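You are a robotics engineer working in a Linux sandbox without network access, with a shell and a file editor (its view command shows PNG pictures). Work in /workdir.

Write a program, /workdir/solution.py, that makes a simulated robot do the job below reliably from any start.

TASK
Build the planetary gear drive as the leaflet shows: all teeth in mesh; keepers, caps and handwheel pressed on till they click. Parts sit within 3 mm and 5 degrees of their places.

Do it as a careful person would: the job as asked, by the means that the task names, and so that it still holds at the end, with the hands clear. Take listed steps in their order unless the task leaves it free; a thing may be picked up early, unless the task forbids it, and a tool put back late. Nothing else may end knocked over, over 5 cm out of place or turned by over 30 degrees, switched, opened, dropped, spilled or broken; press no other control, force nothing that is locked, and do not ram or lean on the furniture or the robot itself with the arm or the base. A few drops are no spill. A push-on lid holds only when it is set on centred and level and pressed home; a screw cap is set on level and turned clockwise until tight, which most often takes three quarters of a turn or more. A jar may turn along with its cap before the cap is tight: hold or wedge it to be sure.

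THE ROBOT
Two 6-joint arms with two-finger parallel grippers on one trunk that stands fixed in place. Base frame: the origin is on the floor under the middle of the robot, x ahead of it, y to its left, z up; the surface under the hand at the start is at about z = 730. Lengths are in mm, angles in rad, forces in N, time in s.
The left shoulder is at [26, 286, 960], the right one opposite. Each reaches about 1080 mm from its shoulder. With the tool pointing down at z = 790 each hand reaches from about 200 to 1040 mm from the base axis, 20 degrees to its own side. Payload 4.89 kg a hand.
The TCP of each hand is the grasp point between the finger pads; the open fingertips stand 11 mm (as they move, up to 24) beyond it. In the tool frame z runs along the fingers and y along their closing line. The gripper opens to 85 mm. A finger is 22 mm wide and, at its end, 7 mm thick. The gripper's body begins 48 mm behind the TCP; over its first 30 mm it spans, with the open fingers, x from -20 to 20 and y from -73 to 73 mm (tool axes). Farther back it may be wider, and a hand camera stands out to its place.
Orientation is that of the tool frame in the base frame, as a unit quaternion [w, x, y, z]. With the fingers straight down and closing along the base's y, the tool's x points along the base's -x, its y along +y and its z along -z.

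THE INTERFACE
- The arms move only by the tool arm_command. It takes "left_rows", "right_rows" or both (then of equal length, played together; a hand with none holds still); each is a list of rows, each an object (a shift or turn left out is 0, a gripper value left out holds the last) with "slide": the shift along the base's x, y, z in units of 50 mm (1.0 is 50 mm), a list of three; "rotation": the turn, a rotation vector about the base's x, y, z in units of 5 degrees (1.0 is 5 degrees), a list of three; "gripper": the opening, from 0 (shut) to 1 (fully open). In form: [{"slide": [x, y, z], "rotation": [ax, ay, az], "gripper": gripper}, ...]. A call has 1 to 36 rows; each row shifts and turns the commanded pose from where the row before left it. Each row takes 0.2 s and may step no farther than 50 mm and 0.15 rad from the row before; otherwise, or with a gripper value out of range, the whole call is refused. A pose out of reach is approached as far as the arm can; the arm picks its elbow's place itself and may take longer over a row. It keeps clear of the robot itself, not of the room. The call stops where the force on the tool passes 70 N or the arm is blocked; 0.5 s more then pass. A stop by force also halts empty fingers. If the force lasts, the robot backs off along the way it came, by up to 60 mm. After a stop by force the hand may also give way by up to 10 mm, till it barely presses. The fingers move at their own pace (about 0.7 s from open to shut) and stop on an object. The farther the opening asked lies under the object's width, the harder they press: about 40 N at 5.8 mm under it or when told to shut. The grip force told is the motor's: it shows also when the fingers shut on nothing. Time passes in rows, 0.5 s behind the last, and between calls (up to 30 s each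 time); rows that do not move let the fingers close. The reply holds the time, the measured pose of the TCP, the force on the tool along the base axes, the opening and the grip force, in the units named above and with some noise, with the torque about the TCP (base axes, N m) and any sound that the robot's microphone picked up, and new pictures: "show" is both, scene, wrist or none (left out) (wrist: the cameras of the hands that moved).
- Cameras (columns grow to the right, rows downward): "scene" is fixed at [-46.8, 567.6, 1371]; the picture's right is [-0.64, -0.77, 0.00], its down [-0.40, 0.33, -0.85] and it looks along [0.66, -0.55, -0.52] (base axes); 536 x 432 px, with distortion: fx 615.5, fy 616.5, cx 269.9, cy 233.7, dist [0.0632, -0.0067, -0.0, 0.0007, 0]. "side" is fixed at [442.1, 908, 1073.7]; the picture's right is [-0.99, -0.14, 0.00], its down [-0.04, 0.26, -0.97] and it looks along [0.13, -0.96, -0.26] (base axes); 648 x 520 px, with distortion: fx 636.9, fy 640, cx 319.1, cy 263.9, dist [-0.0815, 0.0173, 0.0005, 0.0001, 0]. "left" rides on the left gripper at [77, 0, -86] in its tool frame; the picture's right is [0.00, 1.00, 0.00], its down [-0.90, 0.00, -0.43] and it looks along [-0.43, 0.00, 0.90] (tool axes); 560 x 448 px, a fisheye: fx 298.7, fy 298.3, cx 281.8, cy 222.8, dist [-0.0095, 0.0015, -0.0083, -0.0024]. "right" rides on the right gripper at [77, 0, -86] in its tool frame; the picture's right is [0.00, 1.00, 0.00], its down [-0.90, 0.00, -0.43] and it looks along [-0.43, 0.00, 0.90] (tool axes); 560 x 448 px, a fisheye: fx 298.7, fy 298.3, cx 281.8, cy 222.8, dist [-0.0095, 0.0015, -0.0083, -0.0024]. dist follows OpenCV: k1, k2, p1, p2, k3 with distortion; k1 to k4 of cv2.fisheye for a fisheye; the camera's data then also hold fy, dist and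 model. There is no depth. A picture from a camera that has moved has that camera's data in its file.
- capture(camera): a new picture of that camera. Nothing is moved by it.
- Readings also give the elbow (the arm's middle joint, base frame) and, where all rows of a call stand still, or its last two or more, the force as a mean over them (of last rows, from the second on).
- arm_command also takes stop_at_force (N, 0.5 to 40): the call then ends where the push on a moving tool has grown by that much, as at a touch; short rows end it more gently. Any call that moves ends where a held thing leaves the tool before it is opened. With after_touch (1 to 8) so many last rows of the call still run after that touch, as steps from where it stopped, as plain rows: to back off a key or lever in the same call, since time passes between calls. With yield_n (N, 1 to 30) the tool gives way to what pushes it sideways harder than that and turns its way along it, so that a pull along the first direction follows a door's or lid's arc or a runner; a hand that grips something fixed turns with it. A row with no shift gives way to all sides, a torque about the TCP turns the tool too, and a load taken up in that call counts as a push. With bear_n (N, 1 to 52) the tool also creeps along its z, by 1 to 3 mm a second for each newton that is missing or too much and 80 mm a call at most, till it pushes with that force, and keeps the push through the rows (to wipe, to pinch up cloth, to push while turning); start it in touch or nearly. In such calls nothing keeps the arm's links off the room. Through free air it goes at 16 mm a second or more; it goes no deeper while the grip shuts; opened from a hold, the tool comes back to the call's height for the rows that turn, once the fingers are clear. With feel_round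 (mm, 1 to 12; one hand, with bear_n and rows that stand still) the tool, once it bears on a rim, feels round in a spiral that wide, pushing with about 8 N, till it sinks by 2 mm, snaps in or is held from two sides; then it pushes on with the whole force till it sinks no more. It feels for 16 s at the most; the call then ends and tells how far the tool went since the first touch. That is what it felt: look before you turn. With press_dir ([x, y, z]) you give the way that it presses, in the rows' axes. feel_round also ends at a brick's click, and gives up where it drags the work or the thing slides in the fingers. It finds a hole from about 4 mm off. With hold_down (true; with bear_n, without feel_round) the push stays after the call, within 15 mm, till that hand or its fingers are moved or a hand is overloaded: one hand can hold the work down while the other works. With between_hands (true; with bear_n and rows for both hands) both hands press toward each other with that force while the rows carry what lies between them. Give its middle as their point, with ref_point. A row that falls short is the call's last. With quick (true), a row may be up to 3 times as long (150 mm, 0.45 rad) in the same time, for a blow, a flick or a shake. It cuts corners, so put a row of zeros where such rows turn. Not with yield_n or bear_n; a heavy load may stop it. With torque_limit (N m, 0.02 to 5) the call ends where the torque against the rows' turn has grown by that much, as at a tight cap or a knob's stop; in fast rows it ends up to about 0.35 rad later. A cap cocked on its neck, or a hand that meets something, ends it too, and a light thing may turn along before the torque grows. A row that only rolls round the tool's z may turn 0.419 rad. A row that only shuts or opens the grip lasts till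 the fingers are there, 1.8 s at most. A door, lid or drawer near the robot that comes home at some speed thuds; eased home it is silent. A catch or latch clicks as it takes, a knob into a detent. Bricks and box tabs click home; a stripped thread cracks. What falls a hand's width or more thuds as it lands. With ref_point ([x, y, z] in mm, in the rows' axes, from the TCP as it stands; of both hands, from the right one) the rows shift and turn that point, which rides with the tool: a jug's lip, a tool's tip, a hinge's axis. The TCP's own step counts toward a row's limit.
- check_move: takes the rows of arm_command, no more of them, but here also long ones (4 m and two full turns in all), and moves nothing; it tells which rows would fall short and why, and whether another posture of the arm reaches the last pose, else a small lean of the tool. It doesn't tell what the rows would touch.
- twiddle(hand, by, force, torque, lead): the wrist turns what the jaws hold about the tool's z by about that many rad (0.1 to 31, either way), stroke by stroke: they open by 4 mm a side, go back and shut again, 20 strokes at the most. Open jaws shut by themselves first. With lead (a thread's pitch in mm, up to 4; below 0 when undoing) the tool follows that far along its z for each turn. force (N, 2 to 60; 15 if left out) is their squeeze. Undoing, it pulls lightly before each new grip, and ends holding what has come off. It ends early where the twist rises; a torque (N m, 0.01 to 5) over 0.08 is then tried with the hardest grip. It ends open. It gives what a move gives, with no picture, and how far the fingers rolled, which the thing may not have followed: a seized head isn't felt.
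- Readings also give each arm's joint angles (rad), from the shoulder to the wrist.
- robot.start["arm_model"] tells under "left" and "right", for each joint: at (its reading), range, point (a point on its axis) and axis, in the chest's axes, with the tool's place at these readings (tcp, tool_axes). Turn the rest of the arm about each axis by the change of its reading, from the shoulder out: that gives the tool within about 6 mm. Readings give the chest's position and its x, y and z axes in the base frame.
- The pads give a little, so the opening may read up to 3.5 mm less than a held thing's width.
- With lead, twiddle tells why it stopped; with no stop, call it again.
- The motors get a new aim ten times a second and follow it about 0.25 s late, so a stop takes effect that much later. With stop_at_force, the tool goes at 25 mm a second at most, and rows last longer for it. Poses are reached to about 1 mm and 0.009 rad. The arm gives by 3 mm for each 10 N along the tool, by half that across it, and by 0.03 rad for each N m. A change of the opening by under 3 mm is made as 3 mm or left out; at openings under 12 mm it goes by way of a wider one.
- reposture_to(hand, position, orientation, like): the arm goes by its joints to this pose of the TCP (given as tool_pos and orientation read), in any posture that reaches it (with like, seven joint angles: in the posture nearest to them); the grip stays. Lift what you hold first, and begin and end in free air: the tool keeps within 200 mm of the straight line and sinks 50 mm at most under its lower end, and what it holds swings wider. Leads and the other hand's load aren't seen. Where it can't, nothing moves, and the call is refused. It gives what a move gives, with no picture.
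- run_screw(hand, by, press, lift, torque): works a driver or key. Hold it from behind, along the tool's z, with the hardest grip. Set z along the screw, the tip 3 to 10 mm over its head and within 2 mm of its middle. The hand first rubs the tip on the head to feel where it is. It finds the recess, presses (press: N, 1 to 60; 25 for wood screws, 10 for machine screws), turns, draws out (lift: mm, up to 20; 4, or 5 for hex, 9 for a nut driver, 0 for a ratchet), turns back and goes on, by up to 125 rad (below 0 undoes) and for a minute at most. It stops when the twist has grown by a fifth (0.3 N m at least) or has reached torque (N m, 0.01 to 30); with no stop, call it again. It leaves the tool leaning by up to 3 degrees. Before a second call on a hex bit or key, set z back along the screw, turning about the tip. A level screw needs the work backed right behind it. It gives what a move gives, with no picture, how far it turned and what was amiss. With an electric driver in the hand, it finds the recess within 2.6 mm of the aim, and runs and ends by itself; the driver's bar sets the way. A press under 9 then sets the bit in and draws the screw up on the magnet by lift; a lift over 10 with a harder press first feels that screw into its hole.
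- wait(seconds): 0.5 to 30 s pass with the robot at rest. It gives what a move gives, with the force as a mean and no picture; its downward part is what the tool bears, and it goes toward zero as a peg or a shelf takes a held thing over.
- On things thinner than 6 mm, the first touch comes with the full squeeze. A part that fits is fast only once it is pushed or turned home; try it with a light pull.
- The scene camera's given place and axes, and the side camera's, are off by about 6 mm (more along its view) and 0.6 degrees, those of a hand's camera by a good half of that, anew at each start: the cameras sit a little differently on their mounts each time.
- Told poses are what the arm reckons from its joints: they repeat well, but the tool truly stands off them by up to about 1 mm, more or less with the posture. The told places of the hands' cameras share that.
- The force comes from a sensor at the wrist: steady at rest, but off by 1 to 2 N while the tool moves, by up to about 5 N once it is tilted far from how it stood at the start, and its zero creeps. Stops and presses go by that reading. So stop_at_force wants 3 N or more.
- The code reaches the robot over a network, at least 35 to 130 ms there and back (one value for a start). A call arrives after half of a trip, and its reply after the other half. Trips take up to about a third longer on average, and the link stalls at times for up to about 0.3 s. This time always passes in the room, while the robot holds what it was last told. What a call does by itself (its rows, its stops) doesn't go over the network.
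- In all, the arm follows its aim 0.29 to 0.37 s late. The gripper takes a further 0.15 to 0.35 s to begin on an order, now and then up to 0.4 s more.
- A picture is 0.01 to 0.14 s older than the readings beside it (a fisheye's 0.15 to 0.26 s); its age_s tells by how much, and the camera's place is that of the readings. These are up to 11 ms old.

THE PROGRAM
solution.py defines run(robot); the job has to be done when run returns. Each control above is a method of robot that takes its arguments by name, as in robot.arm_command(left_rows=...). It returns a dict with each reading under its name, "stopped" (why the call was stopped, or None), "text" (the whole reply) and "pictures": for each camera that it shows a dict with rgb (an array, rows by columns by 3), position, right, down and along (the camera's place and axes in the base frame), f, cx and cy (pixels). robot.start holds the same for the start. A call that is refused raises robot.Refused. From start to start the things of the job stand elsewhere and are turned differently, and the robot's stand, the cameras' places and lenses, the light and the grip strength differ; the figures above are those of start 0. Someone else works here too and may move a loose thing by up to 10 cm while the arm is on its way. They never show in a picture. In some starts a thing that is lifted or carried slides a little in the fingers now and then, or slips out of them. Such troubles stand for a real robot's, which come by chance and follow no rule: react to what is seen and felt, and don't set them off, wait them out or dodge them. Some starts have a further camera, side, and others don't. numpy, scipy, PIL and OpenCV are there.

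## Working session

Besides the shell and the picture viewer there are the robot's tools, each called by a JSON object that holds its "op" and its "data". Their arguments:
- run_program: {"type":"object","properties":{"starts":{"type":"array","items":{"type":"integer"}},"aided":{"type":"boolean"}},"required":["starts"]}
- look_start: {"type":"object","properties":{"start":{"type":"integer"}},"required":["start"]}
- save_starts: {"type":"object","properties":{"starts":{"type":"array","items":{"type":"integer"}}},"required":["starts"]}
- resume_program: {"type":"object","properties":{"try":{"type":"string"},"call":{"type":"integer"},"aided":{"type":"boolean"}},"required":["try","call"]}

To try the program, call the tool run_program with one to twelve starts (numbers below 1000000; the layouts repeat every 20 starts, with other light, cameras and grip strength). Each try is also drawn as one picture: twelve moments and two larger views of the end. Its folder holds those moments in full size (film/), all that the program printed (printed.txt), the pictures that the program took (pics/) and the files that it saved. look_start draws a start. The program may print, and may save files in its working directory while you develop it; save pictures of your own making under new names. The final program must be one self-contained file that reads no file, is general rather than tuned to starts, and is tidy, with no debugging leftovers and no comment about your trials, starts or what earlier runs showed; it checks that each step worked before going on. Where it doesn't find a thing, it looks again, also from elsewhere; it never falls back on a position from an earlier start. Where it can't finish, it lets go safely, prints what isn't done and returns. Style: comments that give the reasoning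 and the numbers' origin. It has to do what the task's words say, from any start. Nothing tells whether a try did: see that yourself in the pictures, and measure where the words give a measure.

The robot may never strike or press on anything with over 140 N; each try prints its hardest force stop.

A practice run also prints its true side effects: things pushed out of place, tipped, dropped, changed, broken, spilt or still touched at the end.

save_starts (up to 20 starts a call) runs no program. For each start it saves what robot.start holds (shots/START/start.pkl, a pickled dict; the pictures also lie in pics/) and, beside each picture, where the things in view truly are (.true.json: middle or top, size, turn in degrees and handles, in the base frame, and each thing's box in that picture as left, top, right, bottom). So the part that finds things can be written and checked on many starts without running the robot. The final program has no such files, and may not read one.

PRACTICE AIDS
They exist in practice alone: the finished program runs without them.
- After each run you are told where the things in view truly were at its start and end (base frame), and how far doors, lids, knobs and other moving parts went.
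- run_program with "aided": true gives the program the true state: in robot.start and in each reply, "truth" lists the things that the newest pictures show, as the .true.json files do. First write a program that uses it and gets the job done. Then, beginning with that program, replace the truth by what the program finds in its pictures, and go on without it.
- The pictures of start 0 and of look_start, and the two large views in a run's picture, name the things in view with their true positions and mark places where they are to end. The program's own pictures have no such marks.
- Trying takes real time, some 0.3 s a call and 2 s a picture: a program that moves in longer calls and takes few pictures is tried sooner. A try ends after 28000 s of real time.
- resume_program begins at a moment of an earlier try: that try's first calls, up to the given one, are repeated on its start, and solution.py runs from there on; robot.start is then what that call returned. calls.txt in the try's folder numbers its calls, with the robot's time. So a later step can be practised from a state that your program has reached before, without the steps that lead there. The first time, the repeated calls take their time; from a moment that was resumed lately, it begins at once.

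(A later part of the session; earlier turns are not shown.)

View /workdir/v/a.png

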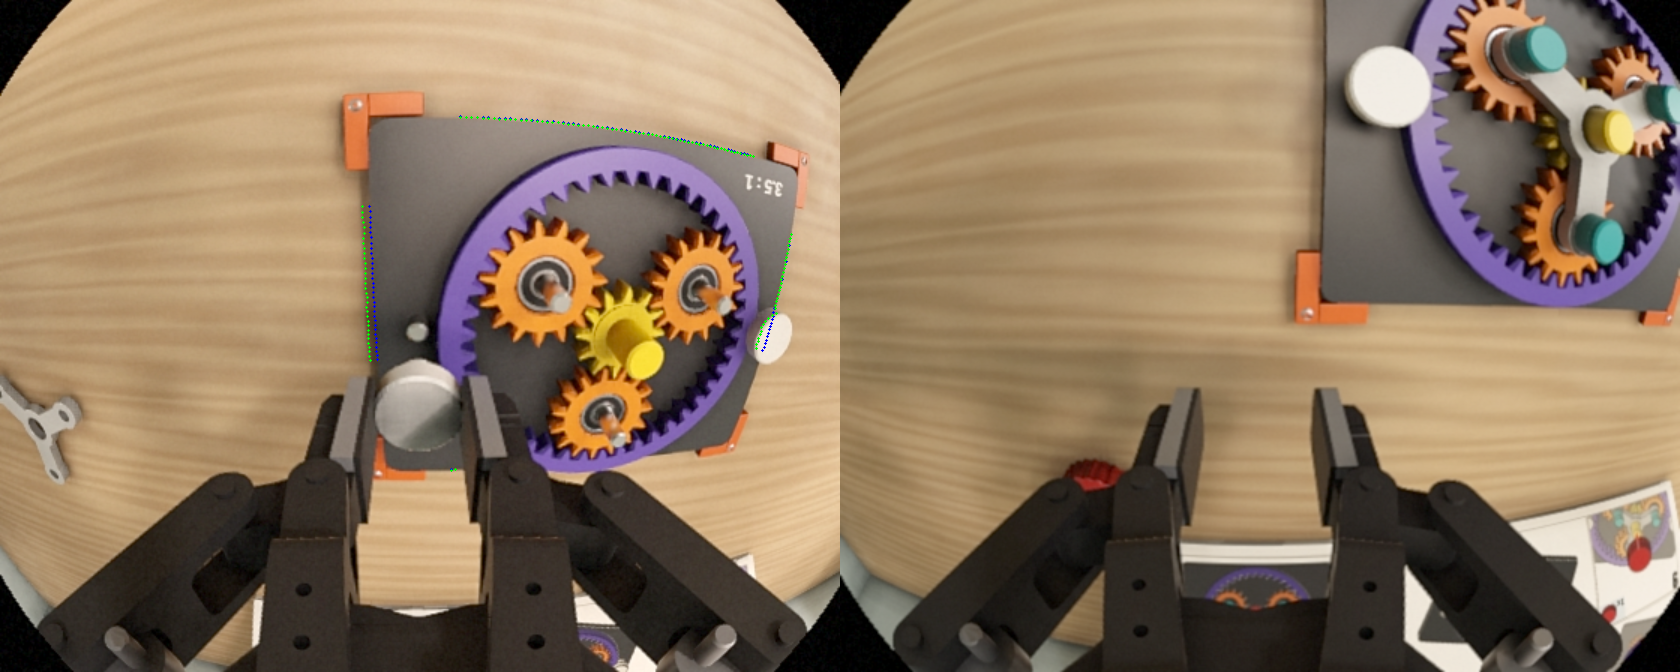

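```bash
cd /workdir && ls && wc -l src/*.py && cat src/a_head.py src/b_kit.py src/c_view.py
```

```text
build.py
cal0.pkl
cal0.py
cam.py
dev.py
devhooks.py
fit0.py
ld6.py
mont.py
pics
plates.pkl
runs
shots
solution.py
src
start0
t_det.py
t_det2.py
t_held.py
t_mos.py
t_res.py
t_res_at.py
t_rz.py
t_survey.py
t_w.py
tr.sh
v
   39 src/a_head.py
   71 src/b_kit.py
  219 src/c_view.py
  135 src/d_find.py
  190 src/e_hand.py
   54 src/f_bench.py
  365 src/g_job.py
 1073 total
"""Builds the planetary gear drive with two arms and their hand cameras.

The leaflet's order: four bearings, three planets, the sun, the ring, two keepers, the carrier,
three caps, the handwheel.

Each hand first calibrates its camera on the base plate and surveys its side of the table. Every
part is then measured from close by, gripped, measured again in the fingers together with the
plate, set on by feel and checked in a new picture. A step that fails is begun again.

Lengths are in mm and angles in rad. A pose is (x, y, z of the underside, yaw) in the base frame.
"""
import cv2
import numpy as np
from scipy.optimize import least_squares
from scipy.spatial.transform import Rotation

PI = np.pi
DEG = PI / 180


def turn(angle):
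    """Matrix of a turn about the vertical."""
    c, s = np.cos(angle), np.sin(angle)
    return np.array([[c, -s, 0], [s, c, 0], [0, 0, 1]])


def heading(angle):
    return np.array([np.cos(angle), np.sin(angle), 0.0])


def wrap(angle, period=2 * PI):
    return (angle + period / 2) % period - period / 2


def apart(a, b):
    """Level distance between two places."""
    return float(np.hypot(a[0] - b[0], a[1] - b[1]))


# ---------------------------------------------------------------------------------------------
# The kit. Its sizes were measured in calibrated close-up pictures of the parts.
# An outline is an array of edge points: x, y, z and the level normal nx, ny, in the part's frame.
# ---------------------------------------------------------------------------------------------

def arc(radius, z, count, centre=(0, 0), start=0.0, sweep=2 * PI):
    a = start + sweep * (np.arange(count) + 0.5) / count
    return np.c_[centre[0] + radius * np.cos(a), centre[1] + radius * np.sin(a),
                 np.full(count, float(z)), np.cos(a), np.sin(a)]


def line(a, b, z, count):
    """Points from a to b; the normal points to the right of that way."""
    a, b = np.array(a, float), np.array(b, float)
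    t = (np.arange(count)[:, None] + 0.5) / count
    normal = np.array([b[1] - a[1], a[0] - b[0]]) / np.linalg.norm(b - a)
    return np.c_[a + t * (b - a), np.full(count, float(z)), np.tile(normal, (count, 1))]


def around(count, *pieces):
    """The pieces and their mirror images, repeated all round."""
    half = np.vstack(pieces)
    both = np.vstack([half, half * [1, -1, 1, 1, -1]])
    turns = [turn(2 * PI * k / count)[:2, :2].T for k in range(count)]
    return np.vstack([np.c_[both[:, :2] @ m, both[:, 2], both[:, 3:] @ m] for m in turns])


ORBIT = 40.5                    # from the plate's middle to the three tall pins
OUTLINE = {
    'bearing': np.vstack([arc(9.1, 11, 48), arc(5.9, 11, 32), arc(10.8, 10.8, 24), arc(4.3, 11, 12)]),
    'planet': np.vstack([arc(11.4, 11.8, 60),
                         around(15, line((19.5, 1.7), (22.5, 1.4), 11.3, 2), line((22.5, 1.4), (24.7, 0.5), 11.3, 1),
                                arc(19, 12, 1, start=7 * DEG, sweep=5 * DEG))]),
    'sun': np.vstack([arc(7.6, 34.6, 60),
                      around(12, line((15, 1.6), (18, 1.4), 11.3, 2), line((18, 1.4), (20.3, 0.5), 11.3, 1),
                             arc(14.3, 12.5, 1, start=9 * DEG, sweep=6 * DEG))]),
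    'ring': np.vstack([arc(74.8, 11.8, 168),
                       around(42, line((61, 0.5), (66, 2.2), 11.5, 2), arc(66.7, 12, 1, start=3 * DEG, sweep=DEG))]),
    'keeper': arc(13.1, 19.8, 64),
    'carrier': np.vstack([arc(8.8, 11, 30),
                          around(3, line((13.5, 7.5), (34, 7.5), 11, 10), arc(14.4, 11, 3, start=35 * DEG, sweep=25 * DEG),
                                 arc(9.2, 11, 9, (ORBIT, 0), sweep=120 * DEG), arc(4.4, 11, 7, (ORBIT, 0), sweep=PI))]),
    'cap': arc(7.8, 11.7, 48),
    'wheel': arc(21.0, 15.8, 96),
}
# Lower edges, which show only on the camera's side. With them a slanted view can't mistake one rim for another.
FOOT = {
    'bearing': arc(10.9, 0.3, 40),
    'planet': around(15, line((22.5, 1.4), (19.5, 1.7), 0.7, 2), line((24.7, 0.5), (22.5, 1.4), 0.7, 2)),
    'sun': np.vstack([arc(7.8, 13, 40), around(12, line((18, 1.4), (15, 1.6), 0.7, 2), line((20.3, 0.5), (18, 1.4), 0.7, 2))]),
    'ring': arc(75, 0.2, 168),
    'keeper': arc(13.1, 13, 64),
    'carrier': around(3, line((34, 7.5), (13.5, 7.5), 0.3, 10)),
    'cap': arc(8, 0.2, 48),
    'wheel': arc(21.3, 0.3, 96),
}
PERIOD = {'planet': 2 * PI / 15, 'sun': 2 * PI / 12, 'ring': 2 * PI / 42, 'carrier': 2 * PI / 3}


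HEIGHT = {'bearing': 11, 'planet': 12, 'sun': 35, 'ring': 12, 'keeper': 21, 'carrier': 11, 'cap': 13, 'wheel': 16}
RADIUS = {'bearing': 11, 'planet': 25, 'sun': 20.6, 'ring': 75, 'keeper': 13, 'carrier': 49.7, 'cap': 8, 'wheel': 21.6}
# The least edge score that counts as the part. It is higher where other grey things come close.
LEAST_EDGES = {'bearing': 0.38, 'planet': 0.35, 'sun': 0.3, 'ring': 0.3, 'keeper': 0.6, 'carrier': 0.52, 'cap': 0.35, 'wheel': 0.35}
TABLE = 730.0                   # the task's figure; each hand refines it by a touch
PLATE_HALF = np.array([80.0, 100.0])
PLATE_THICK = 8.0
PLATE_EDGE = np.vstack([line((80, -68), (80, 68), 0, 68), line((-80, 68), (-80, -68), 0, 68),
                        line((48, 100), (-48, 100), 0, 48), line((-48, -100), (48, -100), 0, 48)])
LABEL = np.array([-68.0, 75.0, 0.0])    # the white lettering, which tells the plate's two ends apart


# ---------------------------------------------------------------------------------------------
# Pictures
# ---------------------------------------------------------------------------------------------

TOOL_DOWN = np.diag([-1.0, 1.0, -1.0])
CAMERA_AT = np.array([77.0, 0.0, -86.0])        # in the tool frame, from the task
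CAMERA_AXES = np.array([[0, 1, 0], [-0.9026, 0, -0.4305], [-0.4305, 0, 0.9026]])
FIELD = 1.02                    # the fisheye's picture is black beyond this angle
FINGER_HALF = 11.0              # half a finger's width


def tip_reach(opening):
    """How far the fingertips stand beyond the TCP (felt on the table at six openings)."""
    return float(np.interp(opening, [0, 12.5, 25, 42, 59, 72, 85], [24.2, 24.5, 24.1, 22.5, 19.1, 15.6, 11]))


class View:
    """A hand camera's picture. `mount` corrects the camera's told place: a shift and a turn."""

    def __init__(self, picture, opening, mount=np.zeros(6)):
        self.rgb = np.ascontiguousarray(picture['rgb'])
        self.opening = opening
        self.focal = np.array([picture['f'], picture['fy']])
        self.centre = np.array([picture['cx'], picture['cy']])
        self.lens = np.r_[np.array(picture['dist'], float)[::-1], 1.0]
        u, _, vt = np.linalg.svd(np.array([picture[k] for k in ('right', 'down', 'along')], float))
        self.told_axes = u @ vt
        self.told_at = np.array(picture['position'], float)
        # The camera's place is read more finely than the tool's, so the hand's pose comes from it.
        self.tool_axes = self.told_axes.T @ CAMERA_AXES
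        self.tcp = self.told_at - self.tool_axes @ CAMERA_AT
        self.hand = np.r_[self.tcp, np.arctan2(-self.tool_axes[0, 1], self.tool_axes[1, 1])]
        self.set_mount(mount)
        self.tensors = {}

    def set_mount(self, mount):
        self.at = self.told_at + self.told_axes.T @ mount[:3]
        self.axes = Rotation.from_rotvec(mount[3:]).as_matrix() @ self.told_axes

    def project(self, points):
        c = (points - self.at) @ self.axes.T
        r = np.hypot(c[..., 0], c[..., 1]) + 1e-9
        angle = np.minimum(np.arctan2(r, c[..., 2]), 1.3)
        bent = angle * np.polyval(self.lens, angle * angle)
        return self.centre + self.focal * c[..., :2] * (bent / r)[..., None]

    def shows(self, points):
        """Which points lie in the picture and not behind the gripper."""
        uv = self.project(points)
        height, width = self.rgb.shape[:2]
        inside = ((uv > 3) & (uv < [width - 4, height - 4])).all(-1)
        inside &= np.linalg.norm((uv - self.centre) / self.focal, axis=-1) < FIELD
        # A line of sight is lost if it crosses the fingers' slab above their tips and outside the gap.
        ray = (points - self.told_at) @ self.tool_axes
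        across = np.maximum(-ray[..., 0], 1e-6)
        slab = FINGER_HALF + 2.5
        to_tips = (tip_reach(self.opening) + 2.5 - CAMERA_AT[2]) / np.maximum(ray[..., 2], 1e-6)
        enters = (CAMERA_AT[0] - slab) / across
        leaves = np.minimum(np.minimum((CAMERA_AT[0] + slab) / across, to_tips), 1)
        finger = (enters < leaves) & (np.abs(ray[..., 1]) * leaves > self.opening / 2 - 2)
        body = (enters < 1) & (CAMERA_AT[2] + enters * ray[..., 2] < -35)
        return inside & ~finger & ~body

    def colours(self, points):
        uv = self.project(points).astype(np.float32)
        flat = uv.reshape(-1, uv.shape[-2], 2)
        return cv2.remap(self.rgb, flat, None, cv2.INTER_LINEAR).reshape(points.shape).astype(np.float32)

    def from_above(self, middle, half, z, step):
        """The level plane at height z as a map: its points, their colours and which of them show."""
        g = np.arange(-half, half + step / 2, step)
        points = np.stack(np.broadcast_arrays(middle[0] + g[:, None], middle[1] + g[None, :], z), -1)
        return points, self.colours(points), self.shows(points)

    def tensor(self, blur):
        """Structure tensor of the colours at twice the resolution: edges of any colour count."""
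        if blur not in self.tensors:
            big = cv2.resize(self.rgb.astype(np.float32), None, fx=2, fy=2, interpolation=cv2.INTER_CUBIC)
            big = cv2.GaussianBlur(big, (0, 0), 2 * blur)
            gx, gy = cv2.Sobel(big, -1, 1, 0) / 4, cv2.Sobel(big, -1, 0, 1) / 4
            mean = np.full((1, 3), 1 / 3)
            self.tensors[blur] = np.dstack([cv2.transform(m, mean) for m in (gx * gx, gx * gy, gy * gy)])
        return self.tensors[blur]


def put(points, pose):
    """Points of a part's frame in the base frame."""
    return np.asarray(points, float) @ turn(pose[3]).T + pose[:3]


def compose(frame, pose):
    """A pose that is given in another pose's frame, in the base frame."""
    return np.r_[put(pose[:3], frame), frame[3] + pose[3]]


def relative(frame, pose):
    return np.r_[(pose[:3] - frame[:3]) @ turn(frame[3]), pose[3] - frame[3]]


def edge_support(view, outline, poses, blur, soft):
    """For each pose and outline point, from 0 to 1: is there an edge, running the right way?"""
    c, s = np.cos(poses[:, 3:]), np.sin(poses[:, 3:])
    x, y, z, nx, ny = outline.T
    points = np.stack([poses[:, :1] + c * x - s * y, poses[:, 1:2] + s * x + c * y, poses[:, 2:3] + z], -1)
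    along = np.stack([-s * nx - c * ny, c * nx - s * ny, np.zeros(points.shape[:2])], -1)
    uv = view.project(points)
    t = view.project(points + 0.1 * along) - uv
    t /= np.linalg.norm(t, axis=-1, keepdims=True) + 1e-12
    j = cv2.remap(view.tensor(blur), (2 * uv + 0.5).astype(np.float32), None, cv2.INTER_LINEAR)
    lengthwise = j[..., 0] * t[..., 0] ** 2 + 2 * j[..., 1] * t[..., 0] * t[..., 1] + j[..., 2] * t[..., 1] ** 2
    crosswise = j[..., 0] + j[..., 2] - lengthwise
    edge = np.maximum(np.sqrt(np.maximum(crosswise, 0)) - np.sqrt(np.maximum(lengthwise, 0)), 0)
    return edge / (edge + soft)     # saturates, so that a few glints can't outweigh a whole outline


def visible_edges(view, kind, pose):
    foot = FOOT[kind]
    sight = relative(pose, np.r_[view.at, 0])[:3] - foot[:, :3]
    sight = sight[:, :2] / np.linalg.norm(sight, axis=1, keepdims=True)
    outward = foot[:, :2] / np.linalg.norm(foot[:, :2], axis=1, keepdims=True)
    edges = np.vstack([OUTLINE[kind], foot[((sight * foot[:, 3:]).sum(1) > 0) & ((sight * outward).sum(1) > 0.2)]])
    return edges[view.shows(put(edges[:, :3], pose))]


def fit_part(view, kind, guess, reach, swing=None):
    """The pose within `reach` (and `swing` of yaw) whose outline best lies on edges, and its score."""
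    pose = np.array(guess, float)
    outline = visible_edges(view, kind, pose)
    if len(outline) < 0.25 * len(OUTLINE[kind]):
        return pose, 0.0
    radius = np.hypot(outline[:, 0], outline[:, 1]).max()
    if swing is None:
        swing = PERIOD.get(kind, 0) / 2
    pixel = np.linalg.norm(pose[:3] - view.at) / view.focal[0]

    def best(points, step, shifts, turns, blur, soft):
        g = np.arange(-shifts, shifts + 1) * step
        grid = np.array([(a, b, 0, 0) for a in g for b in g])
        batches = [pose + grid + [0, 0, 0, k * step / radius] for k in range(-turns, turns + 1)]
        scores = [edge_support(view, points, batch, blur, soft).mean(1) for batch in batches]
        return np.vstack(batches)[np.argmax(np.concatenate(scores))]

    step = max(1.5 * pixel, 0.7)
    sparse = outline[np.random.default_rng(0).permutation(len(outline))[:130]]
    pose = best(sparse, step, int(np.ceil(reach / step)), int(np.ceil(swing * radius / step)), 1.0, 8)
    for fine in (step / 2, step / 3, step / 4, 0.1, 0.05):
        pose = best(outline, fine, 1, int(swing > 0), 0.7, 20)
    return pose, float(edge_support(view, outline, pose[None], 0.7, 8).mean())


def tint(rgb):
    """Red and blue against green, in logarithms, so that shade drops out; and the brightness."""
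    log = np.log(rgb + 8)
    return np.stack([log[..., 0] - log[..., 1], log[..., 2] - log[..., 1], log.mean(-1)], -1)


def ramp(value, zero, one):
    return np.clip((value - zero) / (one - zero), 0, 1).astype(np.float32)


def mean_under(values, stencil):
    """The mean of a map's values under the stencil, wherever it is laid."""
    return cv2.filter2D(values, -1, (stencil / stencil.sum()).astype(np.float32))


def plate_edges(view, plate, reach):
    """The plate's upper edges in a picture: model points, where each is seen, and its normal there."""
    points = put(PLATE_EDGE[:, :3], plate)
    normals = np.c_[PLATE_EDGE[:, 3:], np.zeros(len(points))] @ turn(plate[3]).T
    uv = view.project(points)
    t = view.project(points + 0.1 * np.cross([0, 0, 1], normals)) - uv
    n = np.c_[t[:, 1], -t[:, 0]] / (np.linalg.norm(t, axis=1, keepdims=True) + 1e-12)
    n *= np.sign(((view.project(points + 0.1 * normals) - uv) * n).sum(1))[:, None]
    offsets = np.arange(-reach - 1, reach + 1.01, 0.25)
    # Red shows the step from plate to wood best, also where the plate glares.
    red = cv2.GaussianBlur(view.rgb[..., 0].astype(np.float32), (0, 0), 0.7)
    profile = cv2.remap(red, (uv[:, None] + offsets[:, None] * n[:, None]).astype(np.float32), None, cv2.INTER_CUBIC)
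    rise = profile[:, 8:] - profile[:, :-8]
    k = rise[:, 1:-1].argmax(1) + 1
    before, peak, after = (rise[np.arange(len(k)), k + d] for d in (-1, 0, 1))
    offset = offsets[4:-4][k] + 0.25 * np.clip((before - after) / (2 * (before - 2 * peak + after) - 1e-6), -1, 1)
    # On a side that faces the camera the step is at the plate's foot, so such sides are left out.
    good = (peak > 15) & view.shows(points) & (((points - view.at) * normals).sum(1) > 0)
    return PLATE_EDGE[good, :3], (uv + offset[:, None] * n)[good], n[good]


def edge_errors(view, plate, edges):
    model, seen, normal = edges
    return ((view.project(put(model, plate)) - seen) * normal).sum(1)


def find_plate(view):
    """The plate's rough pose: a grey rectangle of its size with wood all round. None if there is none."""
    step = 4.0
    top = TABLE + PLATE_THICK
    points, rgb, shown = view.from_above(view.at + [150, 0, 0], 520, top, step)
    usual = np.median(rgb[shown & (np.linalg.norm(points - view.at, axis=-1) < 1.4 * (view.at[2] - top))], axis=0)
    warmth = (rgb[..., 0] - rgb[..., 2]) / max(usual[0] - usual[2], 20)
    wood = np.where(shown, ramp(warmth, 0.3, 0.6), 0.5).astype(np.float32)
    grey = np.where(shown, ramp(np.abs(warmth), 0.6, 0.3) * ramp(rgb[..., 0] / usual[0], 0.9, 0.6), 0.5).astype(np.float32)
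    g = np.arange(-36, 37) * step
    grid = np.stack(np.broadcast_arrays(g[:, None], g[None, :]), -1)
    found = (0, None)
    for yaw in np.arange(-90, 90, 3) * DEG:
        outside = (np.abs(grid @ turn(yaw)[:2, :2]) - PLATE_HALF).max(-1)
        inner, frame = (outside < 0) & (outside > -40), (outside > 0) & (outside < 20)
        score = mean_under(grey, inner) + mean_under(wood, frame) - 1
        k = np.unravel_index(score.argmax(), score.shape)
        if score[k] > found[0]:
            found = (score[k], np.r_[points[k], yaw])
    return found[1] if found[0] > 0.55 else None


def lettering(views, plate):
    """How much white print shows where the label is on a plate of this pose."""
    patch = put(LABEL + np.mgrid[-7:8, -18:19, :1].reshape(3, -1).T, plate)
    return np.median([np.std(view.colours(patch)[:, 1]) for view in views if view.shows(patch).all()] or [0])
```

```bash
cd /workdir && cat src/d_find.py src/e_hand.py
```

```text
# ---------------------------------------------------------------------------------------------
# Finding loose parts
# ---------------------------------------------------------------------------------------------

def off_plate(points, plate):
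    """How far points lie outside the plate's rectangle (below 0 inside)."""
    return (np.abs(((points - plate[:3]) @ turn(plate[3]))[..., :2]) - PLATE_HALF).max(-1)


def along_sight(view, point, z):
    """Where the line of sight through a point meets the height z."""
    return view.at + (point - view.at) * (z - view.at[2]) / (point[..., 2:] - view.at[2])


class Part:
    def __init__(self, kind, pose, quality=0.0):
        self.kind, self.pose, self.quality = kind, np.array(pose, float), quality

    def outline(self):
        return put(OUTLINE[self.kind][:, :3], self.pose)

    def outside(self, points):
        """How far points lie outside the part's footprint (below 0 inside)."""
        x, y = points[..., 0] - self.pose[0], points[..., 1] - self.pose[1]
        r = np.hypot(x, y)
        if self.kind == 'ring':
            return np.abs(r - 67.7) - 7.3
        if self.kind == 'carrier':
            a = wrap(np.arctan2(y, x) - self.pose[3], PERIOD['carrier'])
            return np.minimum(r - 14.4, np.hypot(np.maximum(r * np.cos(a) - ORBIT, 0), r * np.sin(a)) - 9.2)
        return r - RADIUS[self.kind]


def distinct(parts):
    """One part for each place. The carrier's ends and the keepers pass for bearings, so those two kinds go first."""
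    kept = []
    for part in sorted(parts, key=lambda p: (p.kind != 'carrier', p.kind != 'keeper', -p.quality)):
        if not any(other.outside(part.pose) < 7 or (other.kind == part.kind and apart(other.pose, part.pose) < RADIUS[part.kind])
                   for other in kept):
            kept.append(part)
    return kept


class Ground:
    """A picture as a map of the table, its colours taken against the wood nearby.

    That takes out the lamp's glare, the shadows and the camera's colour cast.
    """
    STEP = 1.5

    def __init__(self, view, plate):
        self.view, self.plate = view, plate
        height = view.at[2] - TABLE
        middle = view.at + 0.3 * height * np.r_[-view.tool_axes[:2, 0], 0]
        self.points, rgb, self.shown = view.from_above(middle, 0.9 * height, TABLE + 12, self.STEP)
        self.on_plate = off_plate(self.points, plate) < 5
        # Wood fills most of the view. Glare makes it up to 0.3 less warm, and white paper is 0.4 less so.
        warmth = tint(rgb) @ [1, -1, 0]
        woody = self.shown & ~self.on_plate
        woody &= warmth > np.percentile(warmth[woody], 70) - 0.33
        usual = np.median(rgb[woody], axis=0)
        # A window of 80 mm is wider than any part's face, so its median is wood.
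        wood = cv2.medianBlur(np.where(woody[..., None], rgb, usual).astype(np.uint8), 53).astype(np.float32)
        red, blue, light = np.moveaxis(tint(cv2.GaussianBlur(rgb, (0, 0), 0.6)) - tint(wood), -1, 0)
        # The ramps begin below the least that each part showed in glare, and end near its usual value.
        grey = ramp(blue - red, 0.12, 0.25) * ramp(red, -0.55, -0.35) * ramp(blue, 0.7, 0.5) * ramp(red, 0.15, 0.05)
        warm = ramp(-blue, 0.1, 0.3)
        self.likeness = {
            'bearing': grey,
            'keeper': grey * ramp(light, -0.1, 0.1),
            'carrier': grey * ramp(light, -0.7, -0.4),
            'planet': warm * ramp(red + 0.08 * blue, -0.02, 0.04),
            'sun': ramp(-blue, 0.25, 0.5) * ramp(red + 0.08 * blue, 0.04, -0.02),
            'ring': ramp(blue, 0.45, 0.7) * ramp(red, -0.3, -0.1),
            'cap': ramp(-red, 0.3, 0.5) * ramp(blue, -0.05, 0.1) * ramp(blue, 0.8, 0.55),
            'wheel': ramp(red, 0.25, 0.45) * ramp(blue, -0.1, 0.05),
        }
        self.wood = ramp(np.hypot(red, blue), 0.22, 0.14) * ramp(light, -1.3, -1.0)

    def stencils(self, kind):
        """For each yaw worth trying: where the part's colour is, and the band round it where it isn't."""
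        g = np.arange(-(RADIUS[kind] + 12) // self.STEP, (RADIUS[kind] + 12) // self.STEP + 1.5) * self.STEP
        g = g - g.mean()
        x, y = np.meshgrid(g, g, indexing='ij')
        r = np.hypot(x, y)
        if kind == 'carrier':
            for yaw in np.arange(0, 120, 8) * DEG:
                side = np.abs(r * np.sin(wrap(np.arctan2(y, x) - yaw, PERIOD[kind])))
                yield yaw, (side < 6) & (r > 10) & (r < 47), (side > 12) & (side < 22) & (r < 55)
        else:
            hole, rim = {'bearing': (5, 10), 'planet': (13, 20), 'sun': (0, 15), 'ring': (66, 74)}.get(kind, (0, RADIUS[kind] - 1))
            band = (r > RADIUS[kind] + 3) & (r < RADIUS[kind] + 11)
            yield 0.0, (r >= hole) & (r < rim), band | ((r < hole - 11) & (r > hole - 21))

    def blobs(self, kind, least=0.45):
        """Places where a patch of the part's colour and size lies on the table or the plate."""
        like = self.likeness[kind] * self.shown
        floor = np.where(self.shown, np.maximum(self.wood, self.on_plate), 0.5).astype(np.float32)
        score, yaws = np.zeros(like.shape), np.zeros(like.shape)
        for yaw, face, band in self.stencils(kind):
            seen = np.maximum(mean_under(self.shown.astype(np.float32), face), 0.6)
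            # Prints on the leaflet have no wood round them.
            match = (mean_under(like, face) / seen - mean_under(like, band)) * ramp(mean_under(floor, band), 0.2, 0.45)
            yaws[match > score] = yaw
            score = np.maximum(score, match)
        found = []
        while score.max() > least and len(found) < 12:
            k = np.unravel_index(score.argmax(), score.shape)
            under = TABLE + PLATE_THICK * (off_plate(self.points[k], self.plate) < 0)
            top = along_sight(self.view, self.points[k], under + (12 if kind == 'sun' else HEIGHT[kind]))
            found.append((np.array([top[0], top[1], under, yaws[k]]), float(score[k])))
            score[np.linalg.norm(self.points - self.points[k], axis=-1) < 1.5 * RADIUS[kind]] = 0
        return found

    def colour_at(self, part):
        """How much of the part's own colour shows just inside its outline."""
        points = part.outline()
        points = np.vstack([points + shift for shift in ([2, 0, 0], [-2, 0, 0], [0, 2, 0], [0, -2, 0])])
        points = points[(part.outside(points) < -1) & self.view.shows(points)]
        flat = along_sight(self.view, points, TABLE + 12)
        k = np.clip(np.round((flat - self.points[0, 0])[:, :2] / self.STEP).astype(int), 0, len(self.points) - 1)
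        return float(self.likeness[part.kind][tuple(k.T)].mean()) if len(k) else 0.0

    def parts(self):
        """The parts that show: patches of the right colour whose outline also lies on edges."""
        found = []
        for kind in OUTLINE:
            for guess, colour in self.blobs(kind):
                pose, edges = fit_part(self.view, kind, guess, 3, 8 * DEG if kind == 'carrier' else None)
                steep = (self.view.at[2] - TABLE) / np.linalg.norm(self.view.at - pose[:3])
                if edges > LEAST_EDGES[kind] and colour * edges * steep > 0.28:
                    found.append(Part(kind, pose, colour * edges * steep))
        return distinct(found)


# ---------------------------------------------------------------------------------------------
# The arms
# ---------------------------------------------------------------------------------------------

class Trouble(Exception):
    """A step did not go as planned. The hand is made free and the step is begun again."""


def tool_axes(yaw, lean=0.0):
    """The tool's axes: fingers down, leaned about the closing line (tips away from the camera), then turned."""
    return turn(yaw) @ Rotation.from_rotvec([0, -lean, 0]).as_matrix() @ TOOL_DOWN


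class Hand:
    """One arm. Rows are relative to the commanded pose, which no reading tells, so it is tracked here."""

    def __init__(self, robot, side):
        self.robot, self.side = robot, side
        self.sign = 1 if side == 'left' else -1
        self.reply = robot.start
        self.lift = 0.0             # told height minus true height over the table, found by touch
        self.mount = np.zeros(6)
        self.edge_bias = 0.0
        self.plate = None           # the plate's pose as this arm reckons it
        self.pos, self.axes = self.reading()
        self.yaw, self.lean = float(np.arctan2(-self.axes[0, 1], self.axes[1, 1])), 0.0
        self.asked = self.width()
        self.load = None            # the held part, its pose in the hand's frame
        self.taken_from = None      # the hand's pose where it took that part
        self.parked = False
        self.clicked = False

    def reading(self):
        w, x, y, z = self.reply[self.side + '_orientation']
        return np.array(self.reply[self.side + '_tool_pos']) - [0, 0, self.lift], Rotation.from_quat([x, y, z, w]).as_matrix()

    def width(self):
        return float(self.reply[self.side + '_gripper_width'])

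    def force(self):
        return np.array(self.reply[self.side + '_ft_force'], float)

    def stretch(self, pos):
        """How far the arm has to reach out for this place, as a share of what it can with the fingers down.

        The arm's base, its 817 mm of links and its wrist offsets of 100 and 127 mm are from the arm model.
        """
        out = np.sqrt(max(apart(pos, (60, 420 * self.sign)) ** 2 - 127 ** 2, 0)) - 100
        return float(np.hypot(out, pos[2] - 718) / 808)

    def hull(self, pos, yaw, opening):
        """Points on the outside of the fingers, the gripper's body, the wrist, the camera and the load."""
        corners = np.array([[11, opening / 2 + 7, -tip_reach(opening)], [14, opening / 2 + 25, 15], [20, 73, 48]])
        points = [corners * [a, b, 1] for a in (1, -1) for b in (1, -1)]
        points += [arc(45, 85, 8)[:, :3], arc(60, 140, 8)[:, :3], arc(30, 65, 8, (-CAMERA_AT[0], 0))[:, :3]]
        if self.load:
            points.append(self.load.outline()[::8] - [0, 0, 8])
        return put(np.vstack(points), np.r_[pos, yaw])

    def send(self, rows, **options):
        try:
            self.reply = self.robot.arm_command(**{self.side + '_rows': rows}, **options)
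        except self.robot.Refused as reason:
            raise Trouble('a move was refused: %s' % reason)
        self.clicked |= any(line.startswith('heard') and ('snap' in line or 'click' in line)
                            for line in self.reply['text'].splitlines())
        note(self, rows, options)  #DEV

    def follow(self, share):
        """Draws the tracked pose toward the reading, which scatters by 0.3 mm about the commanded one."""
        pos, axes = self.reading()
        self.pos = self.pos + share * (pos - self.pos)
        off = Rotation.from_matrix(axes @ self.axes.T).as_rotvec()
        self.axes = Rotation.from_rotvec(share * off).as_matrix() @ self.axes
        if share == 1:
            self.yaw += wrap(np.arctan2(-axes[0, 1], axes[1, 1]) - self.yaw)
            self.lean = float(np.arctan2(axes[:, 2] @ heading(self.yaw), -axes[2, 2]))

    def move(self, pos=None, yaw=None, lean=None, opening=None, step=40.0, rest=1, **options):
        """Goes straight to a pose. Returns False if the call was stopped or fell short."""
        pos = self.pos if pos is None else np.array(pos, float)
        yaw = self.yaw if yaw is None else yaw
        lean = self.lean if lean is None else lean
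        count = int(max(1, np.ceil(np.linalg.norm(pos - self.pos) / step),
                        np.ceil(np.hypot(yaw - self.yaw, lean - self.lean) / 0.13)))
        rows, axes = [], self.axes
        for k in np.arange(1, count + 1) / count:
            following = tool_axes(self.yaw + k * (yaw - self.yaw), self.lean + k * (lean - self.lean))
            rotation = Rotation.from_matrix(following @ axes.T).as_rotvec() / (5 * DEG)
            rows.append({'slide': ((pos - self.pos) / count / 50).tolist(), 'rotation': rotation.tolist()})
            axes = following
        if opening is not None:
            self.asked = opening
            rows[0]['gripper'] = float(np.clip(opening / 85, 0, 1))
        rows += [{'slide': [0, 0, 0]}] * rest       # lets the arm, which follows 0.35 s late, come to rest
        for first in range(0, len(rows), 36):
            self.send(rows[first:first + 36], **options)
            if self.reply['stopped']:
                break
        short = np.linalg.norm(self.reading()[0] - pos) > 4 or 'out of reach' in self.reply['text']
        if self.reply['stopped'] or short:
            self.follow(1)
            return False
        self.pos, self.axes, self.yaw, self.lean = pos, axes, yaw, lean
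        self.follow(0.3)
        return True

    def go(self, pos=None, **options):
        """A move through free air, which has to arrive."""
        if not self.move(pos, **options):
            raise Trouble('the %s arm did not arrive: %s' % (self.side, self.reply['stopped'] or 'out of reach'))

    def sink(self, z, force, step=1.5):
        """Goes straight down to z or to a touch, 1.5 mm a row: the stop comes 0.3 s late. Returns whether it touched."""
        start = self.pos, self.axes, self.yaw, self.lean
        if self.move(self.at_height(z), step=step, stop_at_force=force):
            return False
        if 'as much as was asked' not in self.reply['text']:
            raise Trouble('the %s hand was stopped: %s' % (self.side, self.reply['stopped']))
        # After a touch the commanded pose stays on the line of the rows.
        self.pos = np.r_[start[0][:2], self.pos[2]]
        self.axes, self.yaw, self.lean = start[1:]
        return True

    def bear(self, rows, force, **options):
        """Runs rows while pushing down. That leaves the commanded pose deep; a touch brings it back."""
        self.send(rows, bear_n=force, **options)
        self.follow(1)
        self.sink(self.pos[2] - 10, 4)
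        self.follow(1)

    def at_height(self, z):
        return np.r_[self.pos[:2], z]

    def grip(self, opening):
        """A row that only works the fingers lasts till they are there. Returns the opening reached."""
        self.asked = opening
        self.send([{'gripper': float(np.clip(opening / 85, 0, 1))}])
        return self.width()

    def view_of(self, picture):
        picture = dict(picture, position=np.array(picture['position']) - [0, 0, self.lift])
        return View(picture, self.width(), self.mount)

    def look(self):
        # The picture is up to 0.26 s older than its pose, so the arm has to have stood still that long.
        self.send([{'slide': [0, 0, 0]}], show='wrist')
        keep(self, self.reply['pictures'][self.side])  #DEV
        return self.view_of(self.reply['pictures'][self.side])

    def plate_in(self, view):
        """Measures the plate anew, as it has about 1 mm of play in its brackets. Where few edges show, the old pose prevails."""
        spread = np.array([0.6, 0.6, 0.3, 0.005])

        def errors(change):
            return np.r_[0.3 * (edge_errors(view, self.plate + change * spread, edges) + self.edge_bias), 0.15 * change]

        change = np.zeros(4)
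        for reach in (5, 2):
            edges = plate_edges(view, self.plate + change * spread, reach)
            change = least_squares(errors, change, loss='cauchy', f_scale=0.05 * reach).x
        plate = self.plate + change * spread
        self.plate = np.r_[plate[:2], self.plate[2], plate[3]]
        return plate

    def calibrate(self, views, plate):
        """Finds the camera's true seat on the hand, and the plate, from pictures of the plate's edges."""
        def unpack(x):
            for view in views:
                view.set_mount(x[:6] * [1, 1, 1, 0.01, 0.01, 0.01])
            return np.array([x[6], x[7], plate[2], 0.01 * x[8]])

        def errors(x):
            pose = unpack(x)
            # The last terms hold the mount near its told place and the blur's edge shift near zero.
            return np.concatenate([edge_errors(v, pose, e) + x[9] for v, e in zip(views, edges)] + [0.05 * x[:6], x[9:]])

        x = np.r_[np.zeros(6), plate[:2], 100 * plate[3], 0]
        for reach in (20, 10, 5, 3, 2):
            pose = unpack(x)
            edges = [plate_edges(view, pose, reach) for view in views]
            x = least_squares(errors, x, loss='cauchy', f_scale=reach / 6).x
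        misfit = np.abs(errors(x))
        log('cal', self.side, x.round(2), len(misfit), np.median(misfit).round(2), self.lift)  #DEV
        if len(misfit) < 60 * len(views) or np.median(misfit) > 0.5:
            raise Trouble("the plate's edges don't fit the pictures")
        self.plate, self.mount, self.edge_bias = unpack(x), x[:6] * [1, 1, 1, 0.01, 0.01, 0.01], x[9]
        self.plate = max((self.plate, self.plate + [0, 0, 0, PI]), key=lambda pose: lettering(views, pose))
```

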